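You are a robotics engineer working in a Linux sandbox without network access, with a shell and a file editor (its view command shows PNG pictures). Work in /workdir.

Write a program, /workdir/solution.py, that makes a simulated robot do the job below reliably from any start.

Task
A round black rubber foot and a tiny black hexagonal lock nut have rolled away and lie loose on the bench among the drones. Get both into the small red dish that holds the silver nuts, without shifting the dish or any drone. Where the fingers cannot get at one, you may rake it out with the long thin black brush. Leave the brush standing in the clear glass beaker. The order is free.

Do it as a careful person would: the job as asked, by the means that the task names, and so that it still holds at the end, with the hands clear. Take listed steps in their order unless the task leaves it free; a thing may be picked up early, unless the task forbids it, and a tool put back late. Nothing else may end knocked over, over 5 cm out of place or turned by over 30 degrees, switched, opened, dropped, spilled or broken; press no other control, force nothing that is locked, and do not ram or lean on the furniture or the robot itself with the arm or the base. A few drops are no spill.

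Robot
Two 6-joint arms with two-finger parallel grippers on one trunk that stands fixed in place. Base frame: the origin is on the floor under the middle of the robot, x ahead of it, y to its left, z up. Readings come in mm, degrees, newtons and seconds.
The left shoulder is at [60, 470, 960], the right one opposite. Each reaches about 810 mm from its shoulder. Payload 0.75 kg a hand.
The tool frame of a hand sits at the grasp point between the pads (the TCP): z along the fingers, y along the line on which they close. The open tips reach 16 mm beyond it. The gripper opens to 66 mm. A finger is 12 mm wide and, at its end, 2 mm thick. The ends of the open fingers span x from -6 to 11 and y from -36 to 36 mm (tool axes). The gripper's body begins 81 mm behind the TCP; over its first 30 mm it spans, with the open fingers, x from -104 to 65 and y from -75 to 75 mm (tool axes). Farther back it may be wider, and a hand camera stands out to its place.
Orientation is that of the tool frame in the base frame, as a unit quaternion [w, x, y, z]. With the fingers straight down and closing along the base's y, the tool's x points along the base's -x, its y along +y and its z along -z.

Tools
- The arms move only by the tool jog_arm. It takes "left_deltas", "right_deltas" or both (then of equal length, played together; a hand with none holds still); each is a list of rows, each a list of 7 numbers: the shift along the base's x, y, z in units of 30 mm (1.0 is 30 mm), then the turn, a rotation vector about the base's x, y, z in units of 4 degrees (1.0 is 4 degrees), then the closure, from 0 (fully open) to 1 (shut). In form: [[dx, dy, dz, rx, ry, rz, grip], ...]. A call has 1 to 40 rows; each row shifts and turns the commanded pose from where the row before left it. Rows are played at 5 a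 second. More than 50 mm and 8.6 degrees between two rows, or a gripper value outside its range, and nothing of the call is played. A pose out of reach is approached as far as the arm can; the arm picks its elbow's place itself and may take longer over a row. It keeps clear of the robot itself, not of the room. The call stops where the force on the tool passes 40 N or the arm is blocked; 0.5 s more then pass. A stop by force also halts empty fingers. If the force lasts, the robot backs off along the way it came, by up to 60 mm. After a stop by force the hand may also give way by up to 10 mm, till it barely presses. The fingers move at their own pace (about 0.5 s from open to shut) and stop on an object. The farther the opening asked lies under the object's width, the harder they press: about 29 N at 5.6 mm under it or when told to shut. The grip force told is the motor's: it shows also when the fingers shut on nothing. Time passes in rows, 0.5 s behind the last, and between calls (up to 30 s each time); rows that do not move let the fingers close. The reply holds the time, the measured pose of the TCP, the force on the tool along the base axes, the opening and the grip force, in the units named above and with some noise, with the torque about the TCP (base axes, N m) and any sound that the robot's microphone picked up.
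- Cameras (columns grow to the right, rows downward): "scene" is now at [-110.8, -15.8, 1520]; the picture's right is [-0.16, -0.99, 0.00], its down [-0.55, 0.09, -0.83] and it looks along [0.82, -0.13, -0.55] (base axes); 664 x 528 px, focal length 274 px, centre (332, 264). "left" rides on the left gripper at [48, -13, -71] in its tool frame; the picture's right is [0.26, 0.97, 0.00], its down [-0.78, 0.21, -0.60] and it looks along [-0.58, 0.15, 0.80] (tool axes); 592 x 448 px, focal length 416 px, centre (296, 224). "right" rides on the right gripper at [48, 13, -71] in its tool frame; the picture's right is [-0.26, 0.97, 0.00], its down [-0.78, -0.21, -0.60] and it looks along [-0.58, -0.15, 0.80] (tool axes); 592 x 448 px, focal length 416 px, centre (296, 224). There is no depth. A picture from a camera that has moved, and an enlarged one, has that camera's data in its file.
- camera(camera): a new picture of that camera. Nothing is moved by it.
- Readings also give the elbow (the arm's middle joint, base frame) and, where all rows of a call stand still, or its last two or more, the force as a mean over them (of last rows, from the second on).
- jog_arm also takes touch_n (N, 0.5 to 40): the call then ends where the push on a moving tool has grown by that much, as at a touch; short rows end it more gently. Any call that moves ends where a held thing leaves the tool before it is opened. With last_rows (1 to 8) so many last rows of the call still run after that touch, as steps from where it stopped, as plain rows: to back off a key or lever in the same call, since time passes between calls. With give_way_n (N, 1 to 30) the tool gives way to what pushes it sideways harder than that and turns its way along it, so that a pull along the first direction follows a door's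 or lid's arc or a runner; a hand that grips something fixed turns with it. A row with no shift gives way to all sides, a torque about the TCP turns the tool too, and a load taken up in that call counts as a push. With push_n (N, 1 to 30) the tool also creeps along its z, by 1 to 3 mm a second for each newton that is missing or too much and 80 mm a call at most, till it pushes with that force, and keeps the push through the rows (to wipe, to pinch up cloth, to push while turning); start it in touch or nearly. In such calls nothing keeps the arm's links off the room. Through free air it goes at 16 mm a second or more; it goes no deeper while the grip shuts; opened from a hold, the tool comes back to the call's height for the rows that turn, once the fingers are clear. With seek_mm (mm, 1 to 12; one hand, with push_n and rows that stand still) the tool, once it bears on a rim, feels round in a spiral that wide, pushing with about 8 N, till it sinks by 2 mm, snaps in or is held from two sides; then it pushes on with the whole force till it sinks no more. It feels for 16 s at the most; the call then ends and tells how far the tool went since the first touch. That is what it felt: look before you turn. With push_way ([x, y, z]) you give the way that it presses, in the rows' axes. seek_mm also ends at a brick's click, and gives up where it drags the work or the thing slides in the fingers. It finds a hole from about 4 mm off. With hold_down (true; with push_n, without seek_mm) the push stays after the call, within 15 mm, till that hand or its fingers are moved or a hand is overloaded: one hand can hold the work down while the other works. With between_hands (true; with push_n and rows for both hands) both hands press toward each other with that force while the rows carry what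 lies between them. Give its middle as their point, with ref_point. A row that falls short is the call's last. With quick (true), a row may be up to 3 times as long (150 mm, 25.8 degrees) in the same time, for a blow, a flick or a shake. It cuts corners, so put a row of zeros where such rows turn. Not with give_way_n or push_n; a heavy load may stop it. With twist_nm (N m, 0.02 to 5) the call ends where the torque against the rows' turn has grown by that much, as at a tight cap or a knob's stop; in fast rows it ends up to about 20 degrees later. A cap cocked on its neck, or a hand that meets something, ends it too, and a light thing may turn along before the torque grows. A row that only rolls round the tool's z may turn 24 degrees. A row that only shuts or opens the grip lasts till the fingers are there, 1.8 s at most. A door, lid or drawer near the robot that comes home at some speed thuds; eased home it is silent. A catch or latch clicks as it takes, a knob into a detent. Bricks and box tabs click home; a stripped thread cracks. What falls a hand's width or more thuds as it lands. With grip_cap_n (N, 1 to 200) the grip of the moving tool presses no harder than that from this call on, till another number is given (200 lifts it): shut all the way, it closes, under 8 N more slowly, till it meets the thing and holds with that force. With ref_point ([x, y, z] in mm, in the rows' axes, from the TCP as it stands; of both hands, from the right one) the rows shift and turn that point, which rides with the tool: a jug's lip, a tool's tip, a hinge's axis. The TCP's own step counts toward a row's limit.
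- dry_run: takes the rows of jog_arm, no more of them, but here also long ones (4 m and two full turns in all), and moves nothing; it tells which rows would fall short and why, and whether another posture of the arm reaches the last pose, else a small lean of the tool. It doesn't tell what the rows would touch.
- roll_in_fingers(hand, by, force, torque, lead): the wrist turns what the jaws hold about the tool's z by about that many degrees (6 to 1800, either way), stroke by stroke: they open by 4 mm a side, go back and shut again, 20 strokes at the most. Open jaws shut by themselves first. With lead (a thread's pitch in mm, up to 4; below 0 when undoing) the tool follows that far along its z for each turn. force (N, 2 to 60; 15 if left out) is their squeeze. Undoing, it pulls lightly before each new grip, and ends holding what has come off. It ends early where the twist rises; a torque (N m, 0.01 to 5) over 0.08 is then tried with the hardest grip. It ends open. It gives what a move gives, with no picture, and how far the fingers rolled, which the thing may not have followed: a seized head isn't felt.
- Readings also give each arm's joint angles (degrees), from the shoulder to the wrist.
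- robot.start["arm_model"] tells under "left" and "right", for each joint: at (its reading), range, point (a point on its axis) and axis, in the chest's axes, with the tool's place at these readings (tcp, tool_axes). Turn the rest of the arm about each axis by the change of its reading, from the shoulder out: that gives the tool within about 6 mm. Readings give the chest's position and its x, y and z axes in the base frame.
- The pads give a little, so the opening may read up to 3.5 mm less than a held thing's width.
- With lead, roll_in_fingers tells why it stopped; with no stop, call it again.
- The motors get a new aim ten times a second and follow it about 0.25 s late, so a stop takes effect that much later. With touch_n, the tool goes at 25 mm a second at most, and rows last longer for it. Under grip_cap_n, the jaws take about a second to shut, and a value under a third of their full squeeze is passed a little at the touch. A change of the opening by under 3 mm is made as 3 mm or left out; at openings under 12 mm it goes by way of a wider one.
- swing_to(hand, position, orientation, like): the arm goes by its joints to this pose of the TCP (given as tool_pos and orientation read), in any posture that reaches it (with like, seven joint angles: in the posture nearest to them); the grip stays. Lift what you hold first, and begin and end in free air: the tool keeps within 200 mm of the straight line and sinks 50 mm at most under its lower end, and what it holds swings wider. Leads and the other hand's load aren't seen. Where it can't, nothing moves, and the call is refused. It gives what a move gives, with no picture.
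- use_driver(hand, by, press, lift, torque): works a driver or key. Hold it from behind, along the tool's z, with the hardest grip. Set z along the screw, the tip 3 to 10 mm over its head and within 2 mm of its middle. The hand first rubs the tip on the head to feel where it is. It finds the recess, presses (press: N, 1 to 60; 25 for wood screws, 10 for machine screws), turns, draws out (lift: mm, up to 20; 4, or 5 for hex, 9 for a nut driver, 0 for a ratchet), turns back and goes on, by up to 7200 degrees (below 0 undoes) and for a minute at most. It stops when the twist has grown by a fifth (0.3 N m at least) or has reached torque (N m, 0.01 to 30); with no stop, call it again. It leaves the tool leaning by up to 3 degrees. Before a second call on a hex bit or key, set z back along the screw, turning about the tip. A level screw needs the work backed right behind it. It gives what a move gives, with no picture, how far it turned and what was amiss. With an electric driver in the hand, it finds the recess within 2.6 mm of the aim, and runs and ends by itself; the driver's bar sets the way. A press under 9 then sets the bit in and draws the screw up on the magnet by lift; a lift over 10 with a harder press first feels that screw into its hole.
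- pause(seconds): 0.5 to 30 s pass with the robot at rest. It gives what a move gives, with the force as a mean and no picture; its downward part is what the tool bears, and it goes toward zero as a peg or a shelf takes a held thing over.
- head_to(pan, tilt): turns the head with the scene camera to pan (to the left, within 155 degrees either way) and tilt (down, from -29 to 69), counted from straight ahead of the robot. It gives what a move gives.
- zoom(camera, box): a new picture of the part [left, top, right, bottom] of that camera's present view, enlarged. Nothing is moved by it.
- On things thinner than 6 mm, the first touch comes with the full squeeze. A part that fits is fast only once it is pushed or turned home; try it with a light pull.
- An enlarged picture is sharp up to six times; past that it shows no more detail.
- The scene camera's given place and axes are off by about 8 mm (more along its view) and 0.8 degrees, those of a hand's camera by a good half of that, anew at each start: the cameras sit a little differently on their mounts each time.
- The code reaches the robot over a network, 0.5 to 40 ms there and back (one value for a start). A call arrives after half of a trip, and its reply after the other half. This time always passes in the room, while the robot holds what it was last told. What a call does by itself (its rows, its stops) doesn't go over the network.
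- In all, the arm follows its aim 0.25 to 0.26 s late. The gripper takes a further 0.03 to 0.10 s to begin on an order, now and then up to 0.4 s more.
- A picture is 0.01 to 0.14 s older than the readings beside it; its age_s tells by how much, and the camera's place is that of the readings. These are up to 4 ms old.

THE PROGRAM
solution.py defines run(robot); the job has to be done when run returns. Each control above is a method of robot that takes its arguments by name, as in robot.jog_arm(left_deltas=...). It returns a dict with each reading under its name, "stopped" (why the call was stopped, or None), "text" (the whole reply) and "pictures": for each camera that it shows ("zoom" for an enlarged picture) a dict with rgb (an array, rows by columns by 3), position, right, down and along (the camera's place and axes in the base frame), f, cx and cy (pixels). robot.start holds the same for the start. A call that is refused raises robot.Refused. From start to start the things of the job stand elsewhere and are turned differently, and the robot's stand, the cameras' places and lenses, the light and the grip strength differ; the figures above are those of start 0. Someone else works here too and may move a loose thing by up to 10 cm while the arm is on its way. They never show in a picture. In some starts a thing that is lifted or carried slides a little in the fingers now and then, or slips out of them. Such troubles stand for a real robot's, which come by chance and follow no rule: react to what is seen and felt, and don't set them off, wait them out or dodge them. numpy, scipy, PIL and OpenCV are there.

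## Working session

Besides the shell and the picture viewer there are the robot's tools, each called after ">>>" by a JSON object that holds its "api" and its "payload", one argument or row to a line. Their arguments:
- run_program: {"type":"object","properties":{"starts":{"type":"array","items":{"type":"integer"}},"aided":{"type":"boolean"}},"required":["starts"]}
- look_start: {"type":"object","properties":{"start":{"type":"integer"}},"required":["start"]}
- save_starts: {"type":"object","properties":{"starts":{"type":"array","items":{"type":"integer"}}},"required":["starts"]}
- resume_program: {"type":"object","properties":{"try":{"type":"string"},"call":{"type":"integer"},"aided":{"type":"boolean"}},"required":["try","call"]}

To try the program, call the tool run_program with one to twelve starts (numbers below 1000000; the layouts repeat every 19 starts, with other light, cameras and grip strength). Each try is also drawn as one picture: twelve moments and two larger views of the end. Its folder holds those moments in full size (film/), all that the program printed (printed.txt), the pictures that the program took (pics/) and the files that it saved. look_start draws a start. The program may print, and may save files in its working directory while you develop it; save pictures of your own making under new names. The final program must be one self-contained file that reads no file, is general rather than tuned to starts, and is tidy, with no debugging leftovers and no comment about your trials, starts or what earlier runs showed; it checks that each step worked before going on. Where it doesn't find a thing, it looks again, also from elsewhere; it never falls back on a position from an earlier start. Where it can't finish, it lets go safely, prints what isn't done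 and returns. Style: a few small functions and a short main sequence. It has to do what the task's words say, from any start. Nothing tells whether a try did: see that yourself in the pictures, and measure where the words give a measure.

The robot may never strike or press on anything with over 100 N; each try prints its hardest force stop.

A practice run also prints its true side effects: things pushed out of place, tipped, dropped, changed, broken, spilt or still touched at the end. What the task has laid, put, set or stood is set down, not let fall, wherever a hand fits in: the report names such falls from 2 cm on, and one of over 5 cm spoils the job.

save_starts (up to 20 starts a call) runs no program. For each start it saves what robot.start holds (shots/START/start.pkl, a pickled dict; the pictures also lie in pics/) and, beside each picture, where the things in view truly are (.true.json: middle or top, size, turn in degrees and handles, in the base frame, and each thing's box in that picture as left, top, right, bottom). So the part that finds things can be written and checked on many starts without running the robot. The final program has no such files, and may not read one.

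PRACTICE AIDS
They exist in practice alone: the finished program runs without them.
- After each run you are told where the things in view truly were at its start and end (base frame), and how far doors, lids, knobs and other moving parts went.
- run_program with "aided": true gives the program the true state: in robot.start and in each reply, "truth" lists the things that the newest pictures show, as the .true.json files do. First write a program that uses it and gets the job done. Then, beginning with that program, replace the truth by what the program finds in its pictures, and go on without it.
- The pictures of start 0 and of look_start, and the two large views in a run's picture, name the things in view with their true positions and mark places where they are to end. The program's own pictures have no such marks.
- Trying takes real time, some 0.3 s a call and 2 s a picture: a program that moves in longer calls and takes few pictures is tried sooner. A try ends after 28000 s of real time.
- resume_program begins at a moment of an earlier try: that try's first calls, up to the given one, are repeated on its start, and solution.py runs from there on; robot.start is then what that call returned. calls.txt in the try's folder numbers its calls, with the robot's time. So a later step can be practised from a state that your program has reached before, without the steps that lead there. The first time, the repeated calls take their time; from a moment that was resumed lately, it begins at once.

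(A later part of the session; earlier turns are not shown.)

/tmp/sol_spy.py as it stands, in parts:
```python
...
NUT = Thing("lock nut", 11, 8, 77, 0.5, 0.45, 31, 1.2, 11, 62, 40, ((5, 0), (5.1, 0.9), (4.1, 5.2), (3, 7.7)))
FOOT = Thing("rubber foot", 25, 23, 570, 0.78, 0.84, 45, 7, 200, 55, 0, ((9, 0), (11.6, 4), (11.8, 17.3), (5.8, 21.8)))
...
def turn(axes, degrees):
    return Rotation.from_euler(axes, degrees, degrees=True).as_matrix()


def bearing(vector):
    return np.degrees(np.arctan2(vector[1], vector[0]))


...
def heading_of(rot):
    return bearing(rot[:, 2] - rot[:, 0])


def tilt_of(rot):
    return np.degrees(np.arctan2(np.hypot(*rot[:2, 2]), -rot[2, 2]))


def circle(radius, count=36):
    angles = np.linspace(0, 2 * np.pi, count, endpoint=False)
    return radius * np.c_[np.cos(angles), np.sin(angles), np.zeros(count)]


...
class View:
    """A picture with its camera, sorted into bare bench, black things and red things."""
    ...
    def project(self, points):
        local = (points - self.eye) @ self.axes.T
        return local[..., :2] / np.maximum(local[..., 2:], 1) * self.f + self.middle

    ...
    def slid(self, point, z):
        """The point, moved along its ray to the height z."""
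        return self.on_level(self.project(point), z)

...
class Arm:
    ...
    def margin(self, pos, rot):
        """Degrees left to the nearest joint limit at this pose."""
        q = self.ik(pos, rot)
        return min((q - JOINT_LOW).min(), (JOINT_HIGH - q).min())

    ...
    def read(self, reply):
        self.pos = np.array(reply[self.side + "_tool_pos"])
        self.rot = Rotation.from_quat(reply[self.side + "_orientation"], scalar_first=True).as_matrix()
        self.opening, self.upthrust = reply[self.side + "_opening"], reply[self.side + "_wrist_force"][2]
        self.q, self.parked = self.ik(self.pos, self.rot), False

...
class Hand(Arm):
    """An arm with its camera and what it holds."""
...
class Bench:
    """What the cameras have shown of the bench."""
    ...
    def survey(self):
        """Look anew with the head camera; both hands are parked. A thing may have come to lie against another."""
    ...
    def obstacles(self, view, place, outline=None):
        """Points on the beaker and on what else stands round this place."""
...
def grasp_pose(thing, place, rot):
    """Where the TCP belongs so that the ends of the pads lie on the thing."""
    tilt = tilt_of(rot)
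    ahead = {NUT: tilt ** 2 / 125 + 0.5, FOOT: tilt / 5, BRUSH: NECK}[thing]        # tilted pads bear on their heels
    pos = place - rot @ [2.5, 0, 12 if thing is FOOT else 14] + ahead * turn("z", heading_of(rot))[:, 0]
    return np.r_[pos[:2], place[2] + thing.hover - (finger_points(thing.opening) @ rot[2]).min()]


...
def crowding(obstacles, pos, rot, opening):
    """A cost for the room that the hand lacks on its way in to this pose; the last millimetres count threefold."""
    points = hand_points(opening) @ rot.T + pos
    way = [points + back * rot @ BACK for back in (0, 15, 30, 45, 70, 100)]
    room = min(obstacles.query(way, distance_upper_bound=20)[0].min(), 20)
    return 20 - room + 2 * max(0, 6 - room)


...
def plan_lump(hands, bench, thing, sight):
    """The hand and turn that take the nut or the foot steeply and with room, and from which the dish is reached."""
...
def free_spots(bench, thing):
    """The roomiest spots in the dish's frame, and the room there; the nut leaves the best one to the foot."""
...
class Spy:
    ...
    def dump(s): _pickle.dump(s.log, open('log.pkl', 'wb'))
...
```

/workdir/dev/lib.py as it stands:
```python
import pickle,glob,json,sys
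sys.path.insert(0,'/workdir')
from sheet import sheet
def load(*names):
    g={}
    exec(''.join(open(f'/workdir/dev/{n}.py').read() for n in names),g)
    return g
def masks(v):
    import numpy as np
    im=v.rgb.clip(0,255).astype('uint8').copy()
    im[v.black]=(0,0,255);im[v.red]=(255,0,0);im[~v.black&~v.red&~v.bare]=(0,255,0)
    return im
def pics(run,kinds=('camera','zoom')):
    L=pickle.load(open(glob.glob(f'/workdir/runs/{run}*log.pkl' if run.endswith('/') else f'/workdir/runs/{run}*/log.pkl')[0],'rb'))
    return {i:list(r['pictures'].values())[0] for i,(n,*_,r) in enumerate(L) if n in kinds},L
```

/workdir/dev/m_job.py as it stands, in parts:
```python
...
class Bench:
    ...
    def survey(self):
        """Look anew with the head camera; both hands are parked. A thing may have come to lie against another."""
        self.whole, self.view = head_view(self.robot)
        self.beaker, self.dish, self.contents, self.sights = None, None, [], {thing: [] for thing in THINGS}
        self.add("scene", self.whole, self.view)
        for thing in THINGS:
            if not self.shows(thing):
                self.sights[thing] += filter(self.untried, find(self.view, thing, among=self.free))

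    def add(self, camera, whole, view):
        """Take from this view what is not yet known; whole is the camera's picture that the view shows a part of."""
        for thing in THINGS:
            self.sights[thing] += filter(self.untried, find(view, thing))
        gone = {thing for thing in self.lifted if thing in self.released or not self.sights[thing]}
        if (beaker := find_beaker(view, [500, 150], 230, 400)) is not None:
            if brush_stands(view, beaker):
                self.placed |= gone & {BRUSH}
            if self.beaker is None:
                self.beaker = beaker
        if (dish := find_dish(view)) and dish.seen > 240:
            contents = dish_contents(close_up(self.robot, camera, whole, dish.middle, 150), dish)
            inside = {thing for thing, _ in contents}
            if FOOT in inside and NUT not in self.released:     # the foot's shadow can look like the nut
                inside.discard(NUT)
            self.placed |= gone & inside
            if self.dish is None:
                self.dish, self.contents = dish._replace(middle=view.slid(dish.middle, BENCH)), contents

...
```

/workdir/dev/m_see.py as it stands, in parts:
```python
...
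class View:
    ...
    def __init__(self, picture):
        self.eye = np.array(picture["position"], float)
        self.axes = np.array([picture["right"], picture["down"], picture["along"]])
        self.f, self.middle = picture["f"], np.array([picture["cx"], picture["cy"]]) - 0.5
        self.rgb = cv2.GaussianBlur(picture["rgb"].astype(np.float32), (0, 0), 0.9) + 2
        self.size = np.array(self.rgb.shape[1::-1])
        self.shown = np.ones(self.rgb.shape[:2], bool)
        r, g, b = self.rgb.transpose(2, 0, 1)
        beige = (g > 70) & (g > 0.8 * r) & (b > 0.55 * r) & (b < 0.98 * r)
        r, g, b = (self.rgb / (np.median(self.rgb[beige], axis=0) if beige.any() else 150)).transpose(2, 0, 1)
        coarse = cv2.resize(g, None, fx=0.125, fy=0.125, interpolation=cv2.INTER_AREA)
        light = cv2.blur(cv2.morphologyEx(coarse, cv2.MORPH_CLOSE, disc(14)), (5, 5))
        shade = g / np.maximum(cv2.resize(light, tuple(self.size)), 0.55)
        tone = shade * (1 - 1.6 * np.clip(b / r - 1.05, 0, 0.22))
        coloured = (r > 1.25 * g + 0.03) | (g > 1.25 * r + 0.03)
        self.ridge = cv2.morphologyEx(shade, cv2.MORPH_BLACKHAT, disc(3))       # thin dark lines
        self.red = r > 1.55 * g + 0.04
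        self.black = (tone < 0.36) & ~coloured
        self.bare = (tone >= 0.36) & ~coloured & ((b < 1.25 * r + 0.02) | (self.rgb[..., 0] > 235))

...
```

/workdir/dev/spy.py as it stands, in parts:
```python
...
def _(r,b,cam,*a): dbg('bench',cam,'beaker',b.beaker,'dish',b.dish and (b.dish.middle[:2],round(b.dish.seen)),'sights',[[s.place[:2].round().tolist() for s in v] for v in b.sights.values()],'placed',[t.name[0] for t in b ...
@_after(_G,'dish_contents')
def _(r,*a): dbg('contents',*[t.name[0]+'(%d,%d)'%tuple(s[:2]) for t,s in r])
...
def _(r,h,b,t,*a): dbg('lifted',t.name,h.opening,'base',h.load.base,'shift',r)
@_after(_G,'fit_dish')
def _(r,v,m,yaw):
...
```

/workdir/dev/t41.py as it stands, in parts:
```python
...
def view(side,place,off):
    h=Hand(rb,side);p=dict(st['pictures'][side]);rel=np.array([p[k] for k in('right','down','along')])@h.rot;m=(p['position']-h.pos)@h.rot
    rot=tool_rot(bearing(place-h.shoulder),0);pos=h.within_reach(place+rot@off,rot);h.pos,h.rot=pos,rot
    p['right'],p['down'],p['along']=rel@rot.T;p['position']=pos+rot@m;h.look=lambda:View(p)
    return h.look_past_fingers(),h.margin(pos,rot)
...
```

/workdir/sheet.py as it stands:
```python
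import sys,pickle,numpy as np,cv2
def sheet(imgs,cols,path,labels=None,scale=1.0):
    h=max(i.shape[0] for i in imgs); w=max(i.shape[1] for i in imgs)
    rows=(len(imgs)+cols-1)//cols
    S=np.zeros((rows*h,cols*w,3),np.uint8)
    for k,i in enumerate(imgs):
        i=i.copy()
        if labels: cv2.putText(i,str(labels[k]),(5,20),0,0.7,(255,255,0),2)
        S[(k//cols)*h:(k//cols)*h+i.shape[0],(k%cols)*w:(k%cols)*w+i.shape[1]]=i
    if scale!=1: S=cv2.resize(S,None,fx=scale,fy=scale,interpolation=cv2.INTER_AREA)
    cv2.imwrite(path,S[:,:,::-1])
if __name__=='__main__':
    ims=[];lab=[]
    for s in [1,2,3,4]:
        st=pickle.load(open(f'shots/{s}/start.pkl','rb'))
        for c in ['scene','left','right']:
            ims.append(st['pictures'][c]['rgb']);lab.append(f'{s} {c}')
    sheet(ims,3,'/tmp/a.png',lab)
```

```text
truly, at the end (base frame, mm): rubber foot middle [485.0, 39.0, 913.0], turned -42.0 degrees; nut dish middle [494.0, 27.0, 911.0], turned -55.0 degrees; lock nut middle [507.0, 21.0, 906.0], turned 23.0 degrees; flux brush middle [608.0, 250.0, 972.0], turned 119.0 degrees; lab beaker middle [604.0, 274.0, 947.0], turned 91.0 degrees; cargo drone tracking ball middle [412.0, -509.0, 1109.0], turned 178.0 degrees; cargo drone tracking ball middle [411.0, -493.0, 1076.0], turned 178.0 degrees; screw-on propeller middle [373.0, -425.0, 1000.0], turned -90.0 degrees; cargo drone motor middle [379.0, -436.0, 987.0], turned to -0.0 degrees (shut 0.0, open 360.0); propeller nut middle [412.0, -418.0, 938.0], turned -90.0 degrees; long-range drone motor middle [412.0, -418.0, 920.0], turned to 0.0 degrees (shut 0.0, open 360.0); cargo drone middle [489.0, -578.0, 1000.0], turned 178.0 degrees; screw-on propeller middle [360.0, -720.0, 1000.0], turned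 -90.0 degrees; cargo drone motor middle [370.0, -713.0, 987.0], turned to -0.0 degrees (shut 0.0, open 360.0); screw-on propeller middle [585.0, -432.0, 1000.0], turned -90.0 degrees; cargo drone motor middle [591.0, -443.0, 987.0], turned to -0.0 degrees (shut 0.0, open 360.0)
truly, parts that move: cargo drone motor turns from 0 (shut) to 360 (open) degrees: -0 at the start, -0 to -0 on the way, -0 at the end; long-range drone motor turns from 0 (shut) to 360 (open) degrees: 0 at the start, 0 to 0 on the way, 0 at the end; cargo drone motor turns from 0 (shut) to 360 (open) degrees: -0 at the start, -0 to -0 on the way, -0 at the end; cargo drone motor turns from 0 (shut) to 360 (open) degrees: -0 at the start, -0 to -0 on the way, -0 at the end; long-range drone motor turns from 0 (shut) to 360 (open) degrees: 0 at the start, 0 to 0 on the way, 0 at the end; cargo drone motor turns from 0 (shut) to 360 (open) degrees: -0 at the start, -0 to -0 on the way, -0 at the end; long-range drone motor turns from 0 (shut) to 360 (open) degrees: 0 at the start, 0 to 0 on the way, 0 at the end; long-range drone motor turns from 0 (shut) to 360 (open) degrees: 0 at the start, 0 to 0 on the way, 0 at the end
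All done.

start 120: the program ran to its end; ended at 209 s after 169 calls; force stops 0; side effects: none; picture: runs/046_start120/film.png
truly, at the start (base frame, mm): rubber foot middle [481.0, -56.0, 911.0], turned 43.0 degrees; nut dish middle [436.0, 61.0, 911.0], turned 11.0 degrees; lock nut middle [360.0, -263.0, 904.0], turned -70.0 degrees; flux brush middle [347.0, 102.0, 906.0], turned -90.0 degrees; lab beaker middle [517.0, 209.0, 947.0], turned 94.0 degrees; propeller nut middle [391.0, -225.0, 938.0], turned -90.0 degrees; long-range drone motor middle [391.0, -225.0, 920.0], turned to 0.0 degrees (shut 0.0, open 360.0); spare nut middle [411.0, 72.0, 906.0], turned 26.0 degrees; spare nut middle [411.0, 39.0, 906.0], turned 30.0 degrees; spare nut middle [434.0, 78.0, 906.0], turned 60.0 degrees; spare nut middle [438.0, 42.0, 906.0], turned 34.0 degrees; spare nut middle [457.0, 79.0, 906.0], turned 46.0 degrees; spare nut middle [459.0, 53.0, 906.0], turned 17.0 degrees; propeller middle [531.0, -191.0, 904.0], turned 157.0 degrees; long-range drone middle [484.0, -355.0, 945.0], turned -94.0 degrees; screw-on propeller middle [323.0, -475.0, 1000.0], turned -90.0 degrees
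truly, at the end (base frame, mm): rubber foot middle [428.0, 58.0, 913.0], turned 34.0 degrees; nut dish middle [436.0, 61.0, 911.0], turned 11.0 degrees; lock nut middle [457.0, 68.0, 906.0], turned -161.0 degrees; flux brush middle [520.0, 186.0, 970.0], turned 104.0 degrees; lab beaker middle [517.0, 209.0, 947.0], turned 94.0 degrees; cargo drone tracking ball middle [361.0, -559.0, 1109.0], turned 178.0 degrees; cargo drone tracking ball middle [361.0, -543.0, 1076.0], turned 178.0 degrees; screw-on propeller middle [323.0, -475.0, 1000.0], turned -90.0 degrees; cargo drone motor middle [329.0, -486.0, 987.0], turned to -0.0 degrees (shut 0.0, open 360.0); long-range drone motor middle [361.0, -468.0, 920.0], turned to 0.0 degrees (shut 0.0, open 360.0); cargo drone middle [439.0, -628.0, 1000.0], turned 178.0 degrees; screw-on propeller middle [535.0, -482.0, 1000.0], turned -90.0 degrees; cargo drone motor middle [541.0, -493.0, 987.0], turned to -0.0 degrees (shut 0.0, open 360.0); propeller nut middle [391.0, -225.0, 938.0], turned -90.0 degrees; long-range drone middle [484.0, -355.0, 945.0], turned -94.0 degrees; long-range drone motor middle [391.0, -225.0, 920.0], turned to 0.0 degrees (shut 0.0, open 360.0)
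truly, parts that move: long-range drone motor turns from 0 (shut) to 360 (open) degrees: 0 at the start, 0 to 0 on the way, 0 at the end; cargo drone motor turns from 0 (shut) to 360 (open) degrees: -0 at the start, -0 to -0 on the way, -0 at the end; long-range drone motor turns from 0 (shut) to 360 (open) degrees: 0 at the start, 0 to 0 on the way, 0 at the end; cargo drone motor turns from 0 (shut) to 360 (open) degrees: -0 at the start, -0 to -0 on the way, -0 at the end; long-range drone motor turns from 0 (shut) to 360 (open) degrees: 0 at the start, 0 to 0 on the way, 0 at the end; long-range drone motor turns from 0 (shut) to 360 (open) degrees: 0 at the start, 0 to 0 on the way, 0 at the end; long-range drone motor turns from 0 (shut) to 360 (open) degrees: 0 at the start, 0 to 0 on the way, 0 at the end; training drone motor turns from 0 (shut) to 360 (open) degrees: -0 at the start, -0 to -0 on the way, -0 at the end
Trouble: the rubber foot is no longer before the fingers
All done.

start 121: the program ran to its end; ended at 196 s after 162 calls; force stops 0; side effects: none; picture: runs/046_start121/film.png
truly, at the start (base frame, mm): rubber foot middle [377.0, -143.0, 911.0], turned 45.0 degrees; nut dish middle [516.0, -59.0, 911.0], turned 107.0 degrees; lock nut middle [410.0, -313.0, 904.0], turned -70.0 degrees; flux brush middle [397.0, 52.0, 906.0], turned -90.0 degrees; lab beaker middle [606.0, 271.0, 947.0], turned 144.0 degrees; propeller nut middle [441.0, -275.0, 938.0], turned -90.0 degrees; long-range drone motor middle [441.0, -275.0, 920.0], turned to 0.0 degrees (shut 0.0, open 360.0); spare nut middle [499.0, -63.0, 906.0], turned 156.0 degrees; spare nut middle [507.0, -85.0, 906.0], turned 122.0 degrees; spare nut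 middle [496.0, -40.0, 906.0], turned 142.0 degrees; spare nut middle [522.0, -35.0, 906.0], turned 113.0 degrees; spare nut middle [540.0, -82.0, 906.0], turned 126.0 degrees; spare nut middle [534.0, -55.0, 906.0], turned 130.0 degrees; propeller middle [581.0, -241.0, 904.0], turned 157.0 degrees
truly, at the end (base frame, mm): rubber foot middle [521.0, -70.0, 913.0], turned 40.0 degrees; nut dish middle [516.0, -59.0, 911.0], turned 107.0 degrees; lock nut middle [513.0, -48.0, 906.0], turned 13.0 degrees; flux brush middle [618.0, 251.0, 971.0], turned 131.0 degrees; lab beaker middle [607.0, 271.0, 947.0], turned 144.0 degrees; cargo drone tracking ball middle [411.0, -609.0, 1109.0], turned 178.0 degrees; screw-on propeller middle [373.0, -525.0, 1000.0], turned -90.0 degrees; cargo drone motor middle [379.0, -536.0, 987.0], turned to -0.0 degrees (shut 0.0, open 360.0); propeller nut middle [411.0, -518.0, 938.0], turned -90.0 degrees; long-range drone motor middle [411.0, -518.0, 920.0], turned to 0.0 degrees (shut 0.0, open 360.0); propeller nut middle [441.0, -275.0, 938.0], turned -90.0 degrees; long-range drone motor middle [441.0, -275.0, 920.0], turned to 0.0 degrees (shut 0.0, open 360.0); long-range drone middle [534.0, -405.0, 945.0], turned -94.0 degrees; screw-on propeller middle [585.0, -532.0, 1000.0], turned -90.0 degrees; cargo drone middle [489.0, -678.0, 1000.0], turned 178.0 degrees; cargo drone motor middle [591.0, -543.0, 987.0], turned to -0.0 degrees (shut 0.0, open 360.0)
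truly, parts that move: long-range drone motor turns from 0 (shut) to 360 (open) degrees: 0 at the start, 0 to 0 on the way, 0 at the end; cargo drone motor turns from 0 (shut) to 360 (open) degrees: -0 at the start, -0 to -0 on the way, -0 at the end; long-range drone motor turns from 0 (shut) to 360 (open) degrees: 0 at the start, 0 to 0 on the way, 0 at the end; long-range drone motor turns from 0 (shut) to 360 (open) degrees: 0 at the start, 0 to 0 on the way, 0 at the end; cargo drone motor turns from 0 (shut) to 360 (open) degrees: -0 at the start, -0 to -0 on the way, -0 at the end; cargo drone motor turns from 0 (shut) to 360 (open) degrees: -0 at the start, -0 to -0 on the way, -0 at the end; long-range drone motor turns from 0 (shut) to 360 (open) degrees: 0 at the start, 0 to 0 on the way, 0 at the end; scout drone motor turns from 0 (shut) to 360 (open) degrees: -0 at the start, -0 to -0 on the way, -0 at the end
Trouble: the lock nut is no longer before the fingers
All done.
```

```bash
cd /workdir; for s in 114 116; do echo; ls runs/046_start$s/pics/*.png | xargs -n1 basename | sed 's/.png//' | tr '\n' ' '; done; python - <<'E'
import glob,cv2,numpy as np,sys
from sheet import sheet
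z=[p for p in sorted(glob.glob('/workdir/runs/046_start116/pics/*.png'))[3:] if 'right' in p or 'zoom' in p]
names=[p.split('/')[-1][:-4] for p in z]
keep=[i for i,n in enumerate(names) if 'right' in n or (i>=3 and all('zoom' in m for m in names[i-3:i]))]
sheet([cv2.imread(z[i])[:,:,::-1] for i in keep],6,'/tmp/a.png',[names[i] for i in keep],0.5)
E
```

```text
000_left 000_right 000_scene 007_scene 008_zoom 009_zoom 010_zoom 011_zoom 015_right 017_right 029_right 035_right 040_right 047_right 059_scene 060_zoom 061_zoom 062_zoom 063_zoom 067_right 069_right 082_right 088_right 093_right 099_right 104_right 109_right 116_right 118_right 125_scene 126_zoom 127_zoom 128_zoom 129_zoom 132_right 135_right 148_right 154_right 160_right 162_right 173_scene 174_zoom 175_zoom 176_zoom 177_zoom 180_left 182_left 202_zoom 204_zoom 225_scene 226_zoom 227_zoom 228_zoom 229_zoom 
000_left 000_right 000_scene 007_scene 008_zoom 009_zoom 010_zoom 011_zoom 015_right 017_right 030_right 035_scene 036_zoom 037_zoom 038_zoom 039_zoom 043_right 045_right 057_right 063_right 070_right 072_right 085_scene 086_zoom 087_zoom 088_zoom 089_zoom 093_right 095_right 108_right 114_right 120_right 122_right 135_scene 136_zoom 137_zoom 138_zoom 140_right 142_right 143_zoom 147_scene 148_zoom 149_zoom 150_zoom 153_left 156_left 184_zoom 186_zoom 209_scene 210_zoom 211_zoom 212_zoom 
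```

View /tmp/a.png

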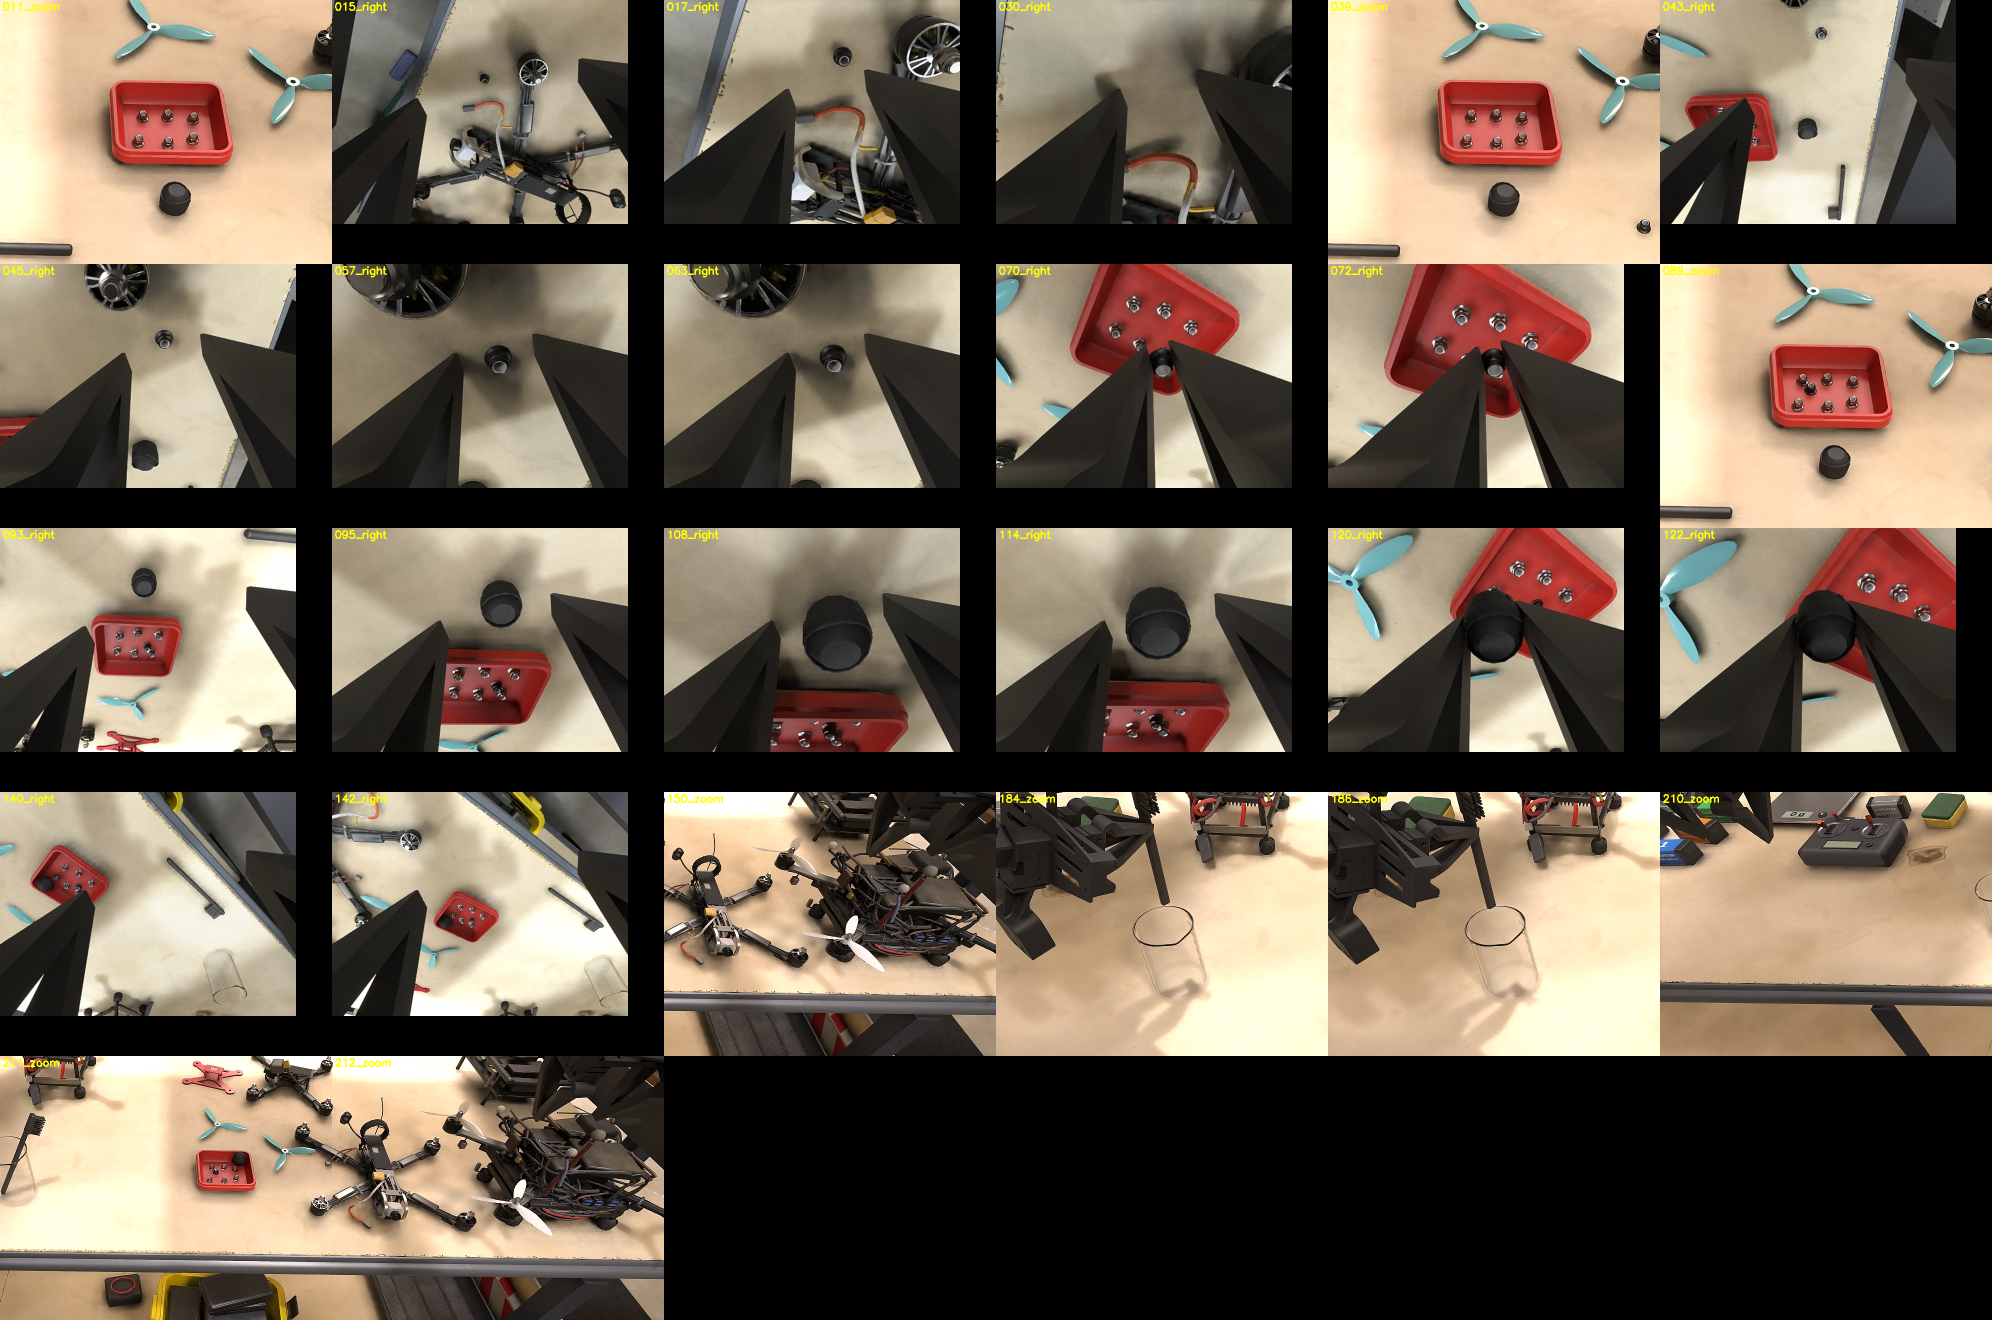

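```bash
cd /workdir; cat > dev/story.py <<'E'
import glob,cv2,numpy as np,sys
sys.path.insert(0,'/workdir')
from sheet import sheet
d=sys.argv[1]; lo,hi=int(sys.argv[2]),int(sys.argv[3])
z=[p for p in sorted(glob.glob(d+'/pics/*.png'))[3:] if 'scene' not in p]
names=[p.split('/')[-1][:-4] for p in z]
keep=[i for i,n in enumerate(names) if lo<=int(n[:3])<=hi and ('zoom' not in n or (i>=3 and all('zoom' in m for m in names[i-3:i])))]
sheet([cv2.imread(z[i])[:448,:592,::-1] for i in keep],5,'/tmp/a.png',[names[i] for i in keep],0.6)
E
python dev/story.py runs/046_start114 0 165; cat runs/046_start116/pics/089_zoom.json
```

```text
{"position": [-119.9, -0.1, 1498.4], "right": [-0.001, -1.0, 0.0], "down": [-0.7307, 0.0007, -0.6827], "along": [0.6827, -0.0007, -0.7307], "f": 1890.2, "cx": 95.0, "cy": 330.1, "age_s": 0.032}
```

View /tmp/a.png

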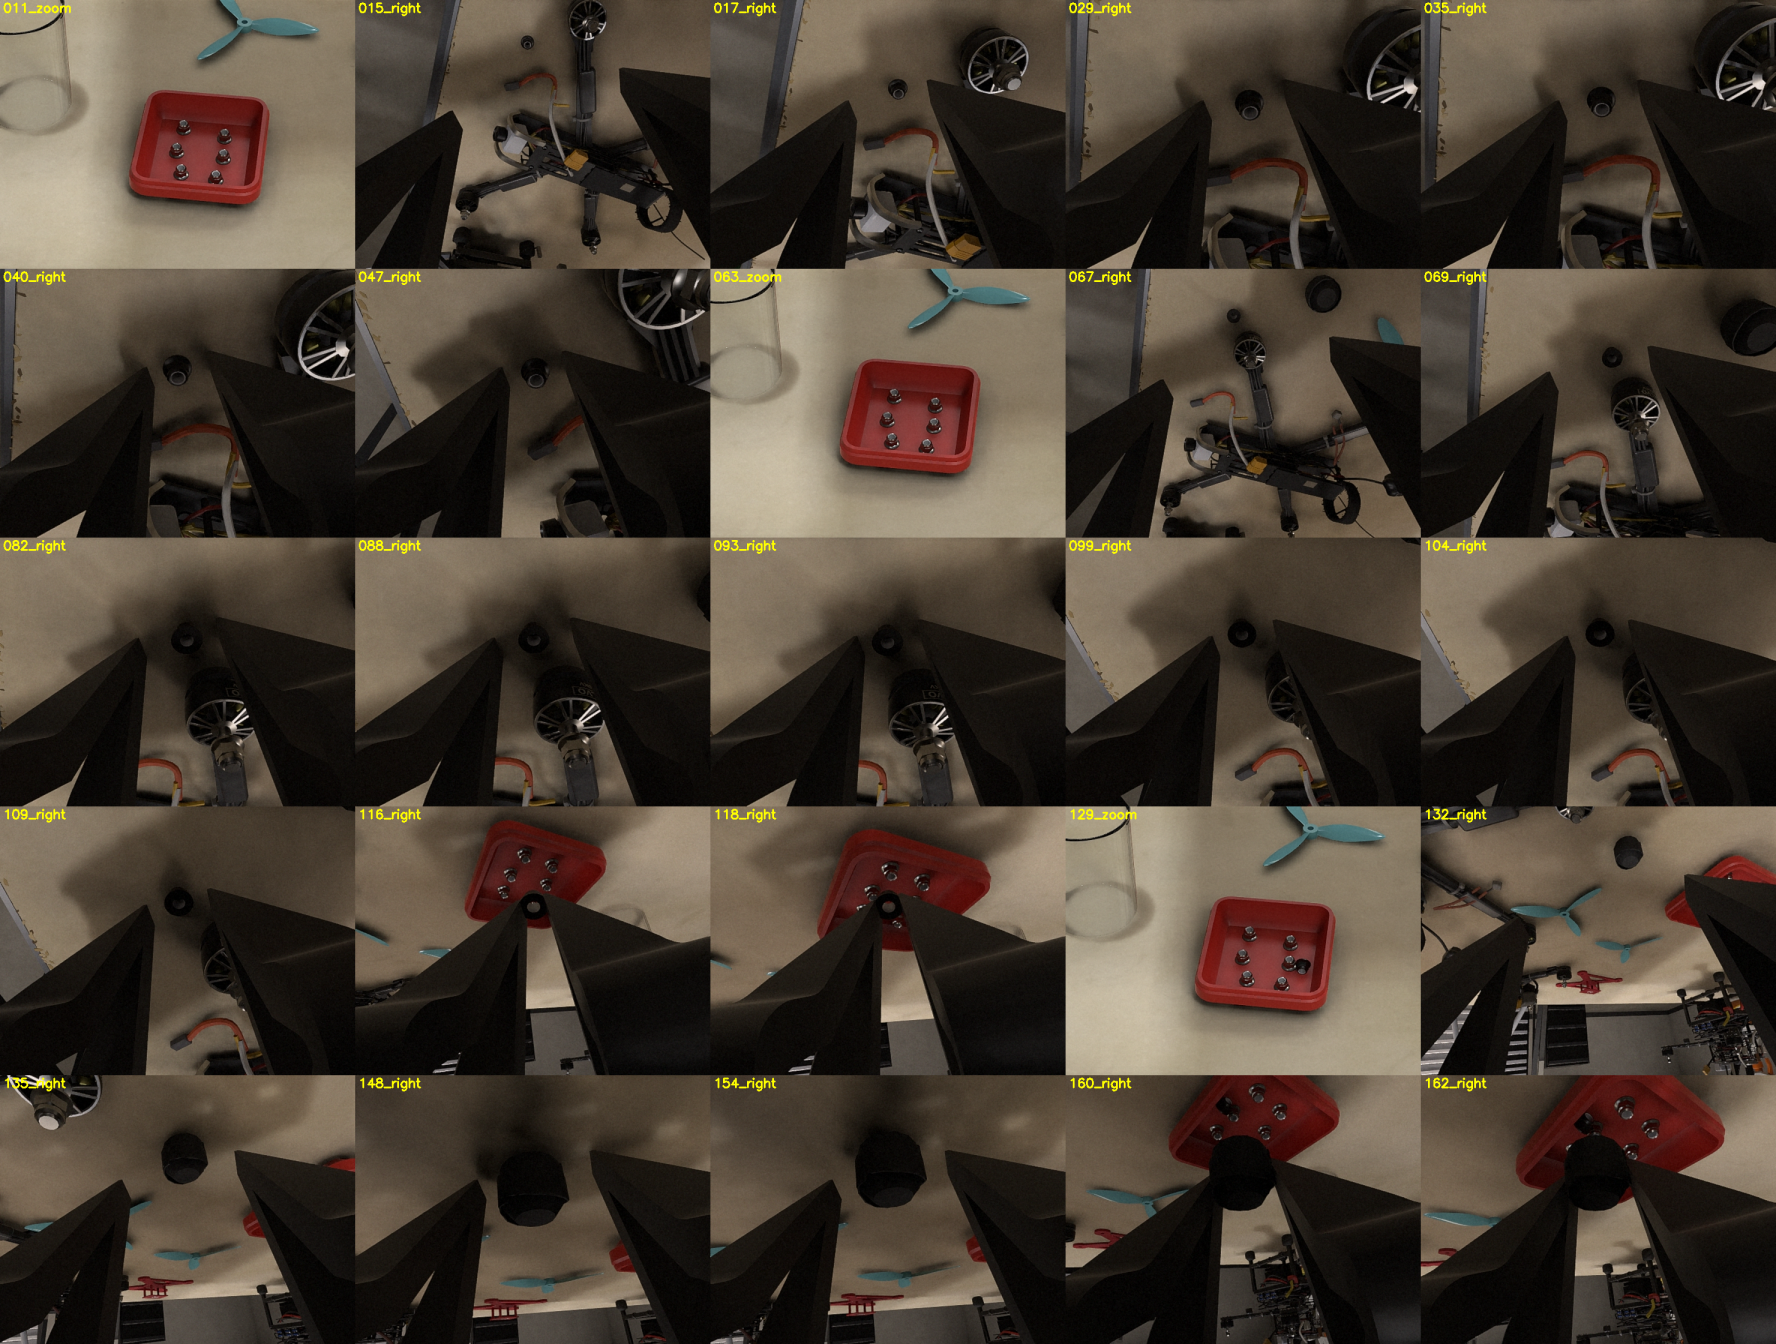

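```bash
cd /workdir/dev; cat > t71.py <<'E'
from lib import *
import numpy as np,cv2,json,glob,pickle
np.set_printoptions(suppress=True,precision=1,linewidth=200)
G=load('m_head','m_see','m_arm','m_job');globals().update(G)
def picture(p):
    d=json.load(open(p[:-4]+'.json'));d['rgb']=cv2.imread(p)[:,:,::-1].copy();return d
class Replay:
    def __init__(s,run):
        s.files=sorted(glob.glob(f'/workdir/runs/{run}/pics/*.png'));s.i=3
        s.start=pickle.load(open('/workdir/shots/1/start.pkl','rb'))
    def seek(s,n): s.i=next(i for i,p in enumerate(s.files) if int(p.split('/')[-1][:3])>=n)
    def nxt(s,**k):
        p=s.files[s.i];s.i+=1;return {'pictures':{p[:-4].split('_')[-1]:picture(p)}}
    camera=zoom=nxt
    def head_to(s,**k): pass
if __name__=='__main__':
    r=Replay('046_start116');b=Bench(r);print([(t.name[0],s[:2]) for t,s in b.contents],b.dish.seen)
    r.seek(85);b.lifted={NUT};b.released={NUT};b.survey();print([(t.name[0],s[:2]) for t,s in b.contents],b.dish.seen,b.placed,free_spots(b,FOOT),bearing(b.dish.rot[:,0]))
    r=Replay('046_start114');b=Bench(r);hands=[Hand(r,s) for s in('left','right')]
    for n in (7,59):
        r.seek(n);b.survey();s=b.sights[NUT][0];h,rot=plan_lump(hands,b,NUT,s);print(s.place,h.side,heading_of(rot),tilt_of(rot))
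        ob=b.obstacles(s.view,s.place,s.outline)
        for tw in (0,-25,25):
            R=turn('z',tw)@rot;print(tw,[round(crowding(ob,grasp_pose(NUT,s.place,R),R,o),1) for o in (31,24)],round(h.margin(grasp_pose(NUT,s.place,R),R)))
        b.tried.append((s.place,rot))
    pts=ob.data;im=np.full((600,600,3),255,np.uint8)
    for p in pts[np.argsort(pts[:,2])]:
        c=int((p[2]-900)*2.8);cv2.circle(im,(int(300-(p[1]-s.place[1])*3),int(300-(p[0]-s.place[0])*3)),4,(c,0,255-c),-1)
    cv2.circle(im,(300,300),15,(0,160,0),2)
    u,v=s.view.project(s.place).astype(int)
    sheet([im,cv2.resize(s.view.rgb[v-150:v+150,u-150:u+150].clip(0,255).astype('uint8'),None,fx=2,fy=2)],2,'/tmp/a.png')
E
python t71.py
```

```text
[('r', array([-20.,   5.])), ('s', array([-1., 12.])), ('s', array([ 22., -17.])), ('s', array([29., 14.])), ('s', array([ -1., -19.]))] 247.02384264420917
[('r', array([-22.,   7.])), ('l', array([17., -1.])), ('s', array([-1., 12.])), ('s', array([28., 14.])), ('s', array([ 22., -17.])), ('s', array([  0., -19.])), ('s', array([-7., -8.])), ('s', array([12., -7.]))] 255.401657587823 {Thing(name='lock nut', width=11, height=8, area=77, likeness=0.5, black=0.45, opening=31, hover=1.2, squeeze=11, lift=62, roll=40, rings=((5, 0), (5.1, 0.9), (4.1, 5.2), (3, 7.7)))} (array([[-26., -20.,   0.]]), array([2.3])) 89.22647728309872
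[ 429.1 -280.3  900. ] right -52.795055585513026 7.0167092985348775e-15
0 [np.float64(12.0), np.float64(10.5)] 50
-25 [np.float64(15.2), np.float64(16.9)] 51
25 [np.float64(26.7), np.float64(23.9)] 50
[ 440.9 -220.8  900. ] right -56.80776008741073 7.016709298534876e-15
0 [np.float64(11.3), np.float64(14.8)] 43
-25 [np.float64(25.1), np.float64(26.6)] 43
25 [np.float64(24.2), np.float64(26.7)] 43
```

View /tmp/a.png

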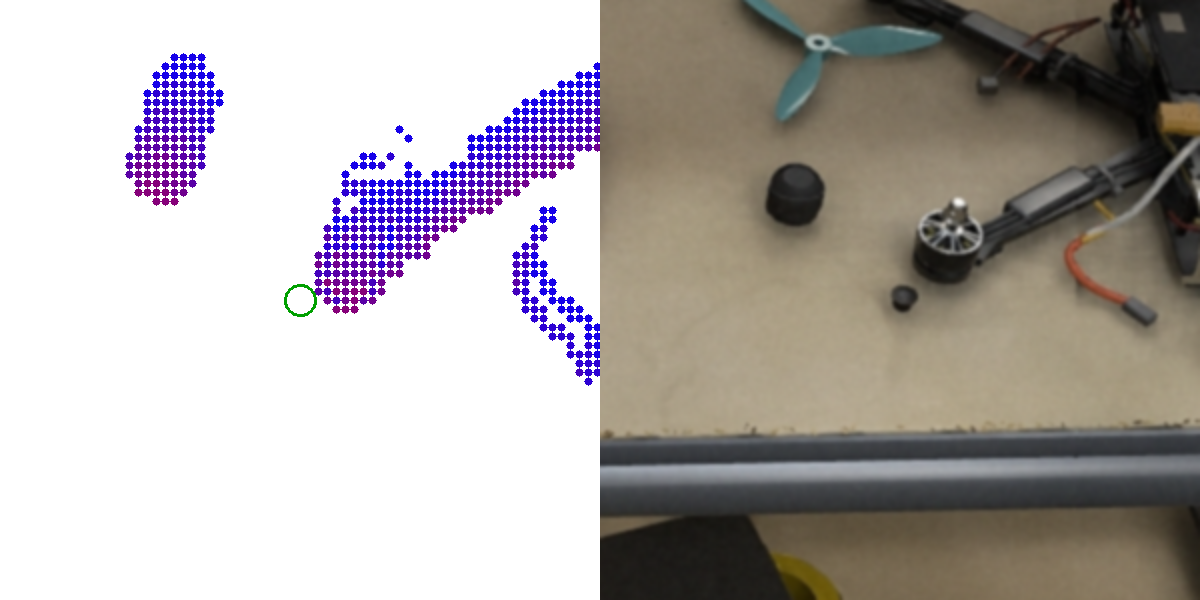

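```bash
cd /workdir/dev; cat > t72.py <<'E'
from t71 import *
ims=[]
for run,n in (('046_start116',89),('046_start116',137),('045_start107',11)):
    v=View(picture(f'/workdir/runs/{run}/pics/{n:03d}_zoom.png'))
    ys,xs=np.nonzero(v.red);y,x=int(np.median(ys)),int(np.median(xs));sl=np.s_[max(y-150,0):y+150,max(x-170,0):x+170]
    im=v.rgb.clip(0,255).astype('uint8');ims+=[im[sl],masks(v)[sl]]
    r,g,b=v.rgb.transpose(2,0,1);beige=(g > 70) & (g > 0.8 * r) & (b > 0.55 * r) & (b < 0.98 * r)
    m=np.median(v.rgb[beige],axis=0);print(m,beige.mean(),np.median(v.rgb.reshape(-1,3),axis=0))
    ratio=(r/m[0])/(g/m[1]);ims.append(cv2.applyColorMap(np.uint8(np.clip((ratio[sl]-1)*100,0,255)),cv2.COLORMAP_JET)[:,:,::-1])
sheet(ims,3,'/tmp/a.png')
E
python t72.py
```

```text
[241.5 205.1 168.5] 0.8350760998539613 [232.4 196.2 160.9]
[242.2 208.6 172.9] 0.7872455732018985 [226.5 191.9 157.7]
[208.5 186.9 154.1] 0.850450095837897 [205.4 183.2 150.8]
```

View /tmp/a.png

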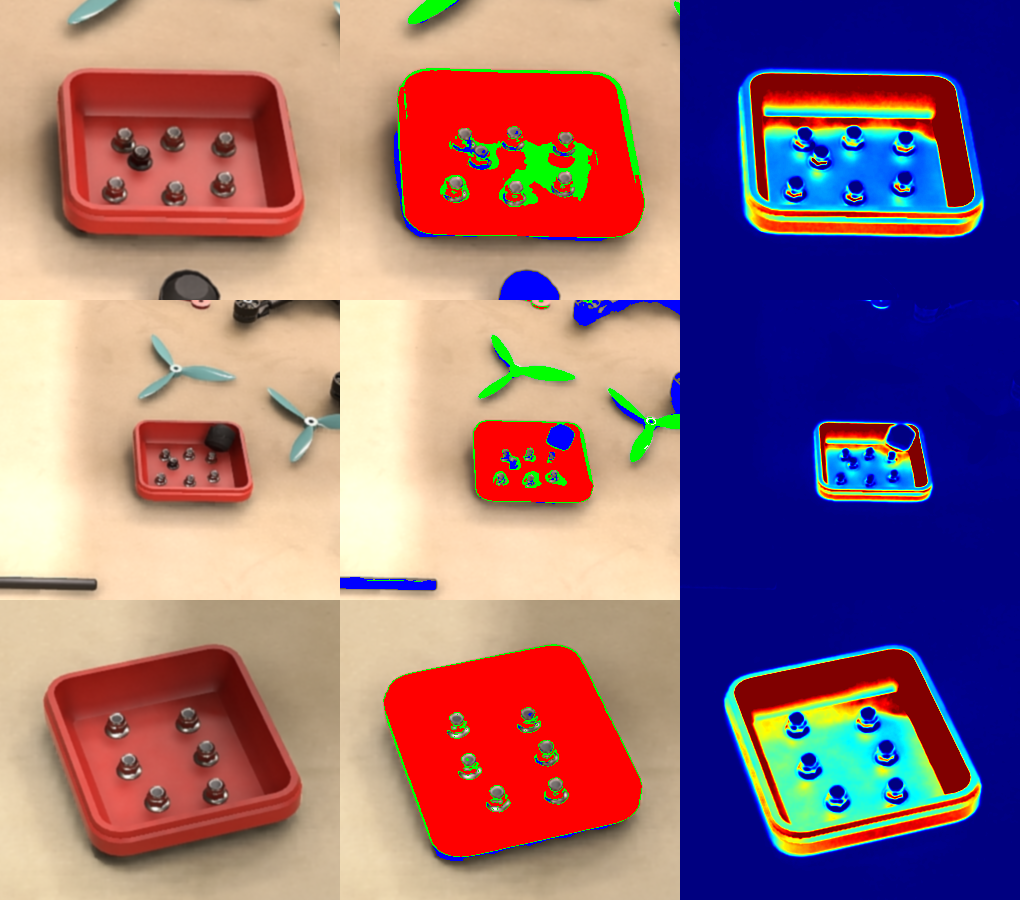

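```bash
cd /workdir/dev; cat > t73.py <<'E'
from t71 import *
import sys,collections
src=''.join(open(f'/workdir/dev/{n}.py').read() for n in('m_head','m_see','m_arm','m_job'))
GS={}
for t in (1.55,1.45,1.38,1.3):
    g={};exec(src.replace('r > 1.55 * g + 0.04',f'r > {t} * g + 0.04'),g);GS[t]=g
runs={}
for d in sorted(glob.glob('/workdir/runs/0[34]*_start*')):
    if glob.glob(d+'/pics/007_scene.png') and glob.glob(d+'/pics/011_zoom.png'): runs[d.split('start')[1]]=d.split('/')[-1]
runs=list(runs.values())[int(sys.argv[1])::2]
out=[]
for run in runs:
    r=Replay(run)
    scenes=[int(p.split('/')[-1][:3]) for p in r.files[3:] if 'scene' in p]
    for n in (scenes[0],scenes[-1]):
        row={}
        for t,g in GS.items():
            r.seek(n);whole,view=g['head_view'](r);d=g['find_dish'](view)
            if d is None or r.i>=len(r.files) or 'zoom' not in r.files[r.i]: row[t]=(d and d.seen,None,None);continue
            c=g['dish_contents'](g['close_up'](r,'scene',whole,d.middle,150),d)
            row[t]=(d.seen,view.slid(d.middle,900),[(a.name[0],(d.rot@s)[:2]) for a,s in c])
        out.append((run,n==scenes[0],row))
pickle.dump(out,open(f'/tmp/t73_{sys.argv[1]}.pkl','wb'))
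E
export OMP_NUM_THREADS=1; (timeout 570 python t73.py 0 & timeout 570 python t73.py 1; wait); ls -la /tmp/t73*
```

```text
-rw-r--r-- 1 agent agent 158167 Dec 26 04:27 /tmp/t73_0.pkl
-rw-r--r-- 1 agent agent 158241 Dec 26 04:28 /tmp/t73_1.pkl
```

```bash
cd /workdir/dev; cat > t74.py <<'E'
import pickle,numpy as np,collections
out=sum([pickle.load(open(f'/tmp/t73_{i}.pkl','rb')) for i in(0,1)],[])
for t in out[0][2]:
    print('== thr',t)
    for first in(True,False):
        rows=[(r,o[t],o[1.55]) for r,f,o in out if f==first]
        seen=np.array([o[0] or 0 for _,o,_ in rows])
        c=collections.Counter(''.join(n for n,_ in o[2]) if o[2] is not None else None for _,o,_ in rows)
        d=np.array([o[1]-b[1] for _,o,b in rows if o[1] is not None and b[1] is not None])
        print(first,len(rows),'seen',np.sort(seen)[:5].round(),np.median(seen).round(),'shift',abs(d).max(0).round(1),c.most_common(12))
E
python t74.py
```

```text
== thr 1.55
True 96 seen [247. 271. 273. 274. 277.] 307.0 shift [0. 0. 0.] [('ssssss', 95), ('rssss', 1)]
False 96 seen [222. 265. 268. 269. 273.] 307.0 shift [0. 0. 0.] [('rlsssss', 51), ('rlssss', 16), ('rlssssss', 10), ('rllssss', 6), ('rllsssss', 4), ('rsssss', 4), ('rssssss', 3), ('rlsss', 1), (None, 1)]
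== thr 1.45
True 96 seen [272. 274. 279. 279. 280.] 312.0 shift [0.5 0.7 0. ] [('ssssss', 96)]
False 96 seen [250. 271. 273. 277. 280.] 313.0 shift [0.5 0.7 0. ] [('rlsssss', 51), ('rlssss', 19), ('rlssssss', 9), ('rllsssss', 5), ('rssssss', 4), ('rsssss', 3), ('rllssss', 2), ('rlsss', 1), (None, 1), ('rlllsssss', 1)]
== thr 1.38
True 96 seen [280. 282. 282. 283. 285.] 316.0 shift [0.7 0.9 0. ] [('ssssss', 96)]
False 96 seen [264. 277. 280. 282. 283.] 314.0 shift [0.6 0.9 0. ] [('rlsssss', 51), ('rlssss', 20), ('rlssssss', 7), ('rssssss', 4), ('rllssss', 4), ('rllsssss', 4), ('rsssss', 4), ('rlsss', 1), (None, 1)]
== thr 1.3
True 96 seen [273. 283. 287. 287. 289.] 318.0 shift [0.5 0.8 0. ] [('ssssss', 96)]
False 96 seen [284. 286. 286. 289. 289.] 317.0 shift [0.5 0.8 0. ] [('rlsssss', 51), ('rlssss', 21), ('rlssssss', 7), ('rsssss', 6), ('rssssss', 3), ('rllssss', 3), ('rllsssss', 2), ('rlsss', 1), (None, 1), ('rllsss', 1)]
```

```bash
cd /workdir/dev; cat > t75.py <<'E'
from t71 import *
import sys
src=''.join(open(f'/workdir/dev/{n}.py').read() for n in('m_head','m_see','m_arm','m_job'))
GS={}
for t in (1.55,1.4,1.3):
    g={};exec(src.replace('r > 1.55 * g + 0.04',f'r > {t} * g + 0.04'),g);GS[t]=g
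runs={}
for d in sorted(glob.glob('/workdir/runs/0[34]*_start*/log.pkl')): runs[d.split('start')[1]]=d
out=[]
for d in list(runs.values())[int(sys.argv[1])::2]:
    L=pickle.load(open(d,'rb'));dish=None;last=L[0][2];grip={}
    for i,(n,kw,r) in enumerate(L):
        for t in r.get('truth') or []:
            if t['name']=='nut dish': dish=t
        for s in('left','right'):
            if s+'_deltas' in kw: grip[s]=kw[s+'_deltas'][-1][-1]
        if n=='camera' and kw['camera']!='scene' and grip.get(kw['camera'])==1 and dish:
            pic=r['pictures'][kw['camera']];m=np.r_[dish['centre'][:2],900.]
            base=GS[1.55]['fit_dish'](GS[1.55]['View'](pic),m,dish['yaw'])
            row={t:g['fit_dish'](g['View'](pic),base.middle,dish['yaw']) for t,g in GS.items()}
            out.append((d.split('/')[-2],i,{t:(f.seen,f.middle,f.misfit) for t,f in row.items()}))
pickle.dump(out,open(f'/tmp/t75_{sys.argv[1]}.pkl','wb'))
E
export OMP_NUM_THREADS=1; (timeout 570 python t75.py 0 & timeout 570 python t75.py 1; wait); python - <<'E'
import pickle,numpy as np
np.set_printoptions(suppress=True,precision=1,linewidth=200)
out=sum([pickle.load(open(f'/tmp/t75_{i}.pkl','rb')) for i in(0,1)],[])
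print(len(out))
for t in out[0][2]:
    seen=np.array([o[t][0] for *_,o in out]);d=np.array([o[t][1]-o[1.55][1] for *_,o in out])
    print(t,np.sort(seen)[:8],np.median(seen),'shift mean',d.mean(0),'p95',np.percentile(abs(d),95,axis=0),'max',abs(d).max(0), 'worst loss',np.sort(seen-np.array([o[1.55][0] for *_,o in out]))[:5])
E
```

```text
295
1.55 [ 90.2 113.5 119.3 120.7 121.4 128.2 128.3 128.7] 203.05385724076282 shift mean [0. 0. 0.] p95 [0. 0. 0.] max [0. 0. 0.] worst loss [0. 0. 0. 0. 0.]
1.4 [113.5 120.7 128.3 129.8 132.4 133.4 133.7 134.9] 206.752092877278 shift mean [-0.3 -0.2  0.5] p95 [0.7 0.6 0.9] max [3.  1.7 3.5] worst loss [-20.   -9.2  -6.8  -5.9  -5.8]
1.3 [117.3 120.7 130.9 132.4 133.4 133.7 134.5 136. ] 209.454469431544 shift mean [-0.5 -0.4  0.8] p95 [1.1 0.9 1.4] max [3.5 2.1 4.4] worst loss [-17.3  -6.6  -5.5  -2.7  -2.7]
```

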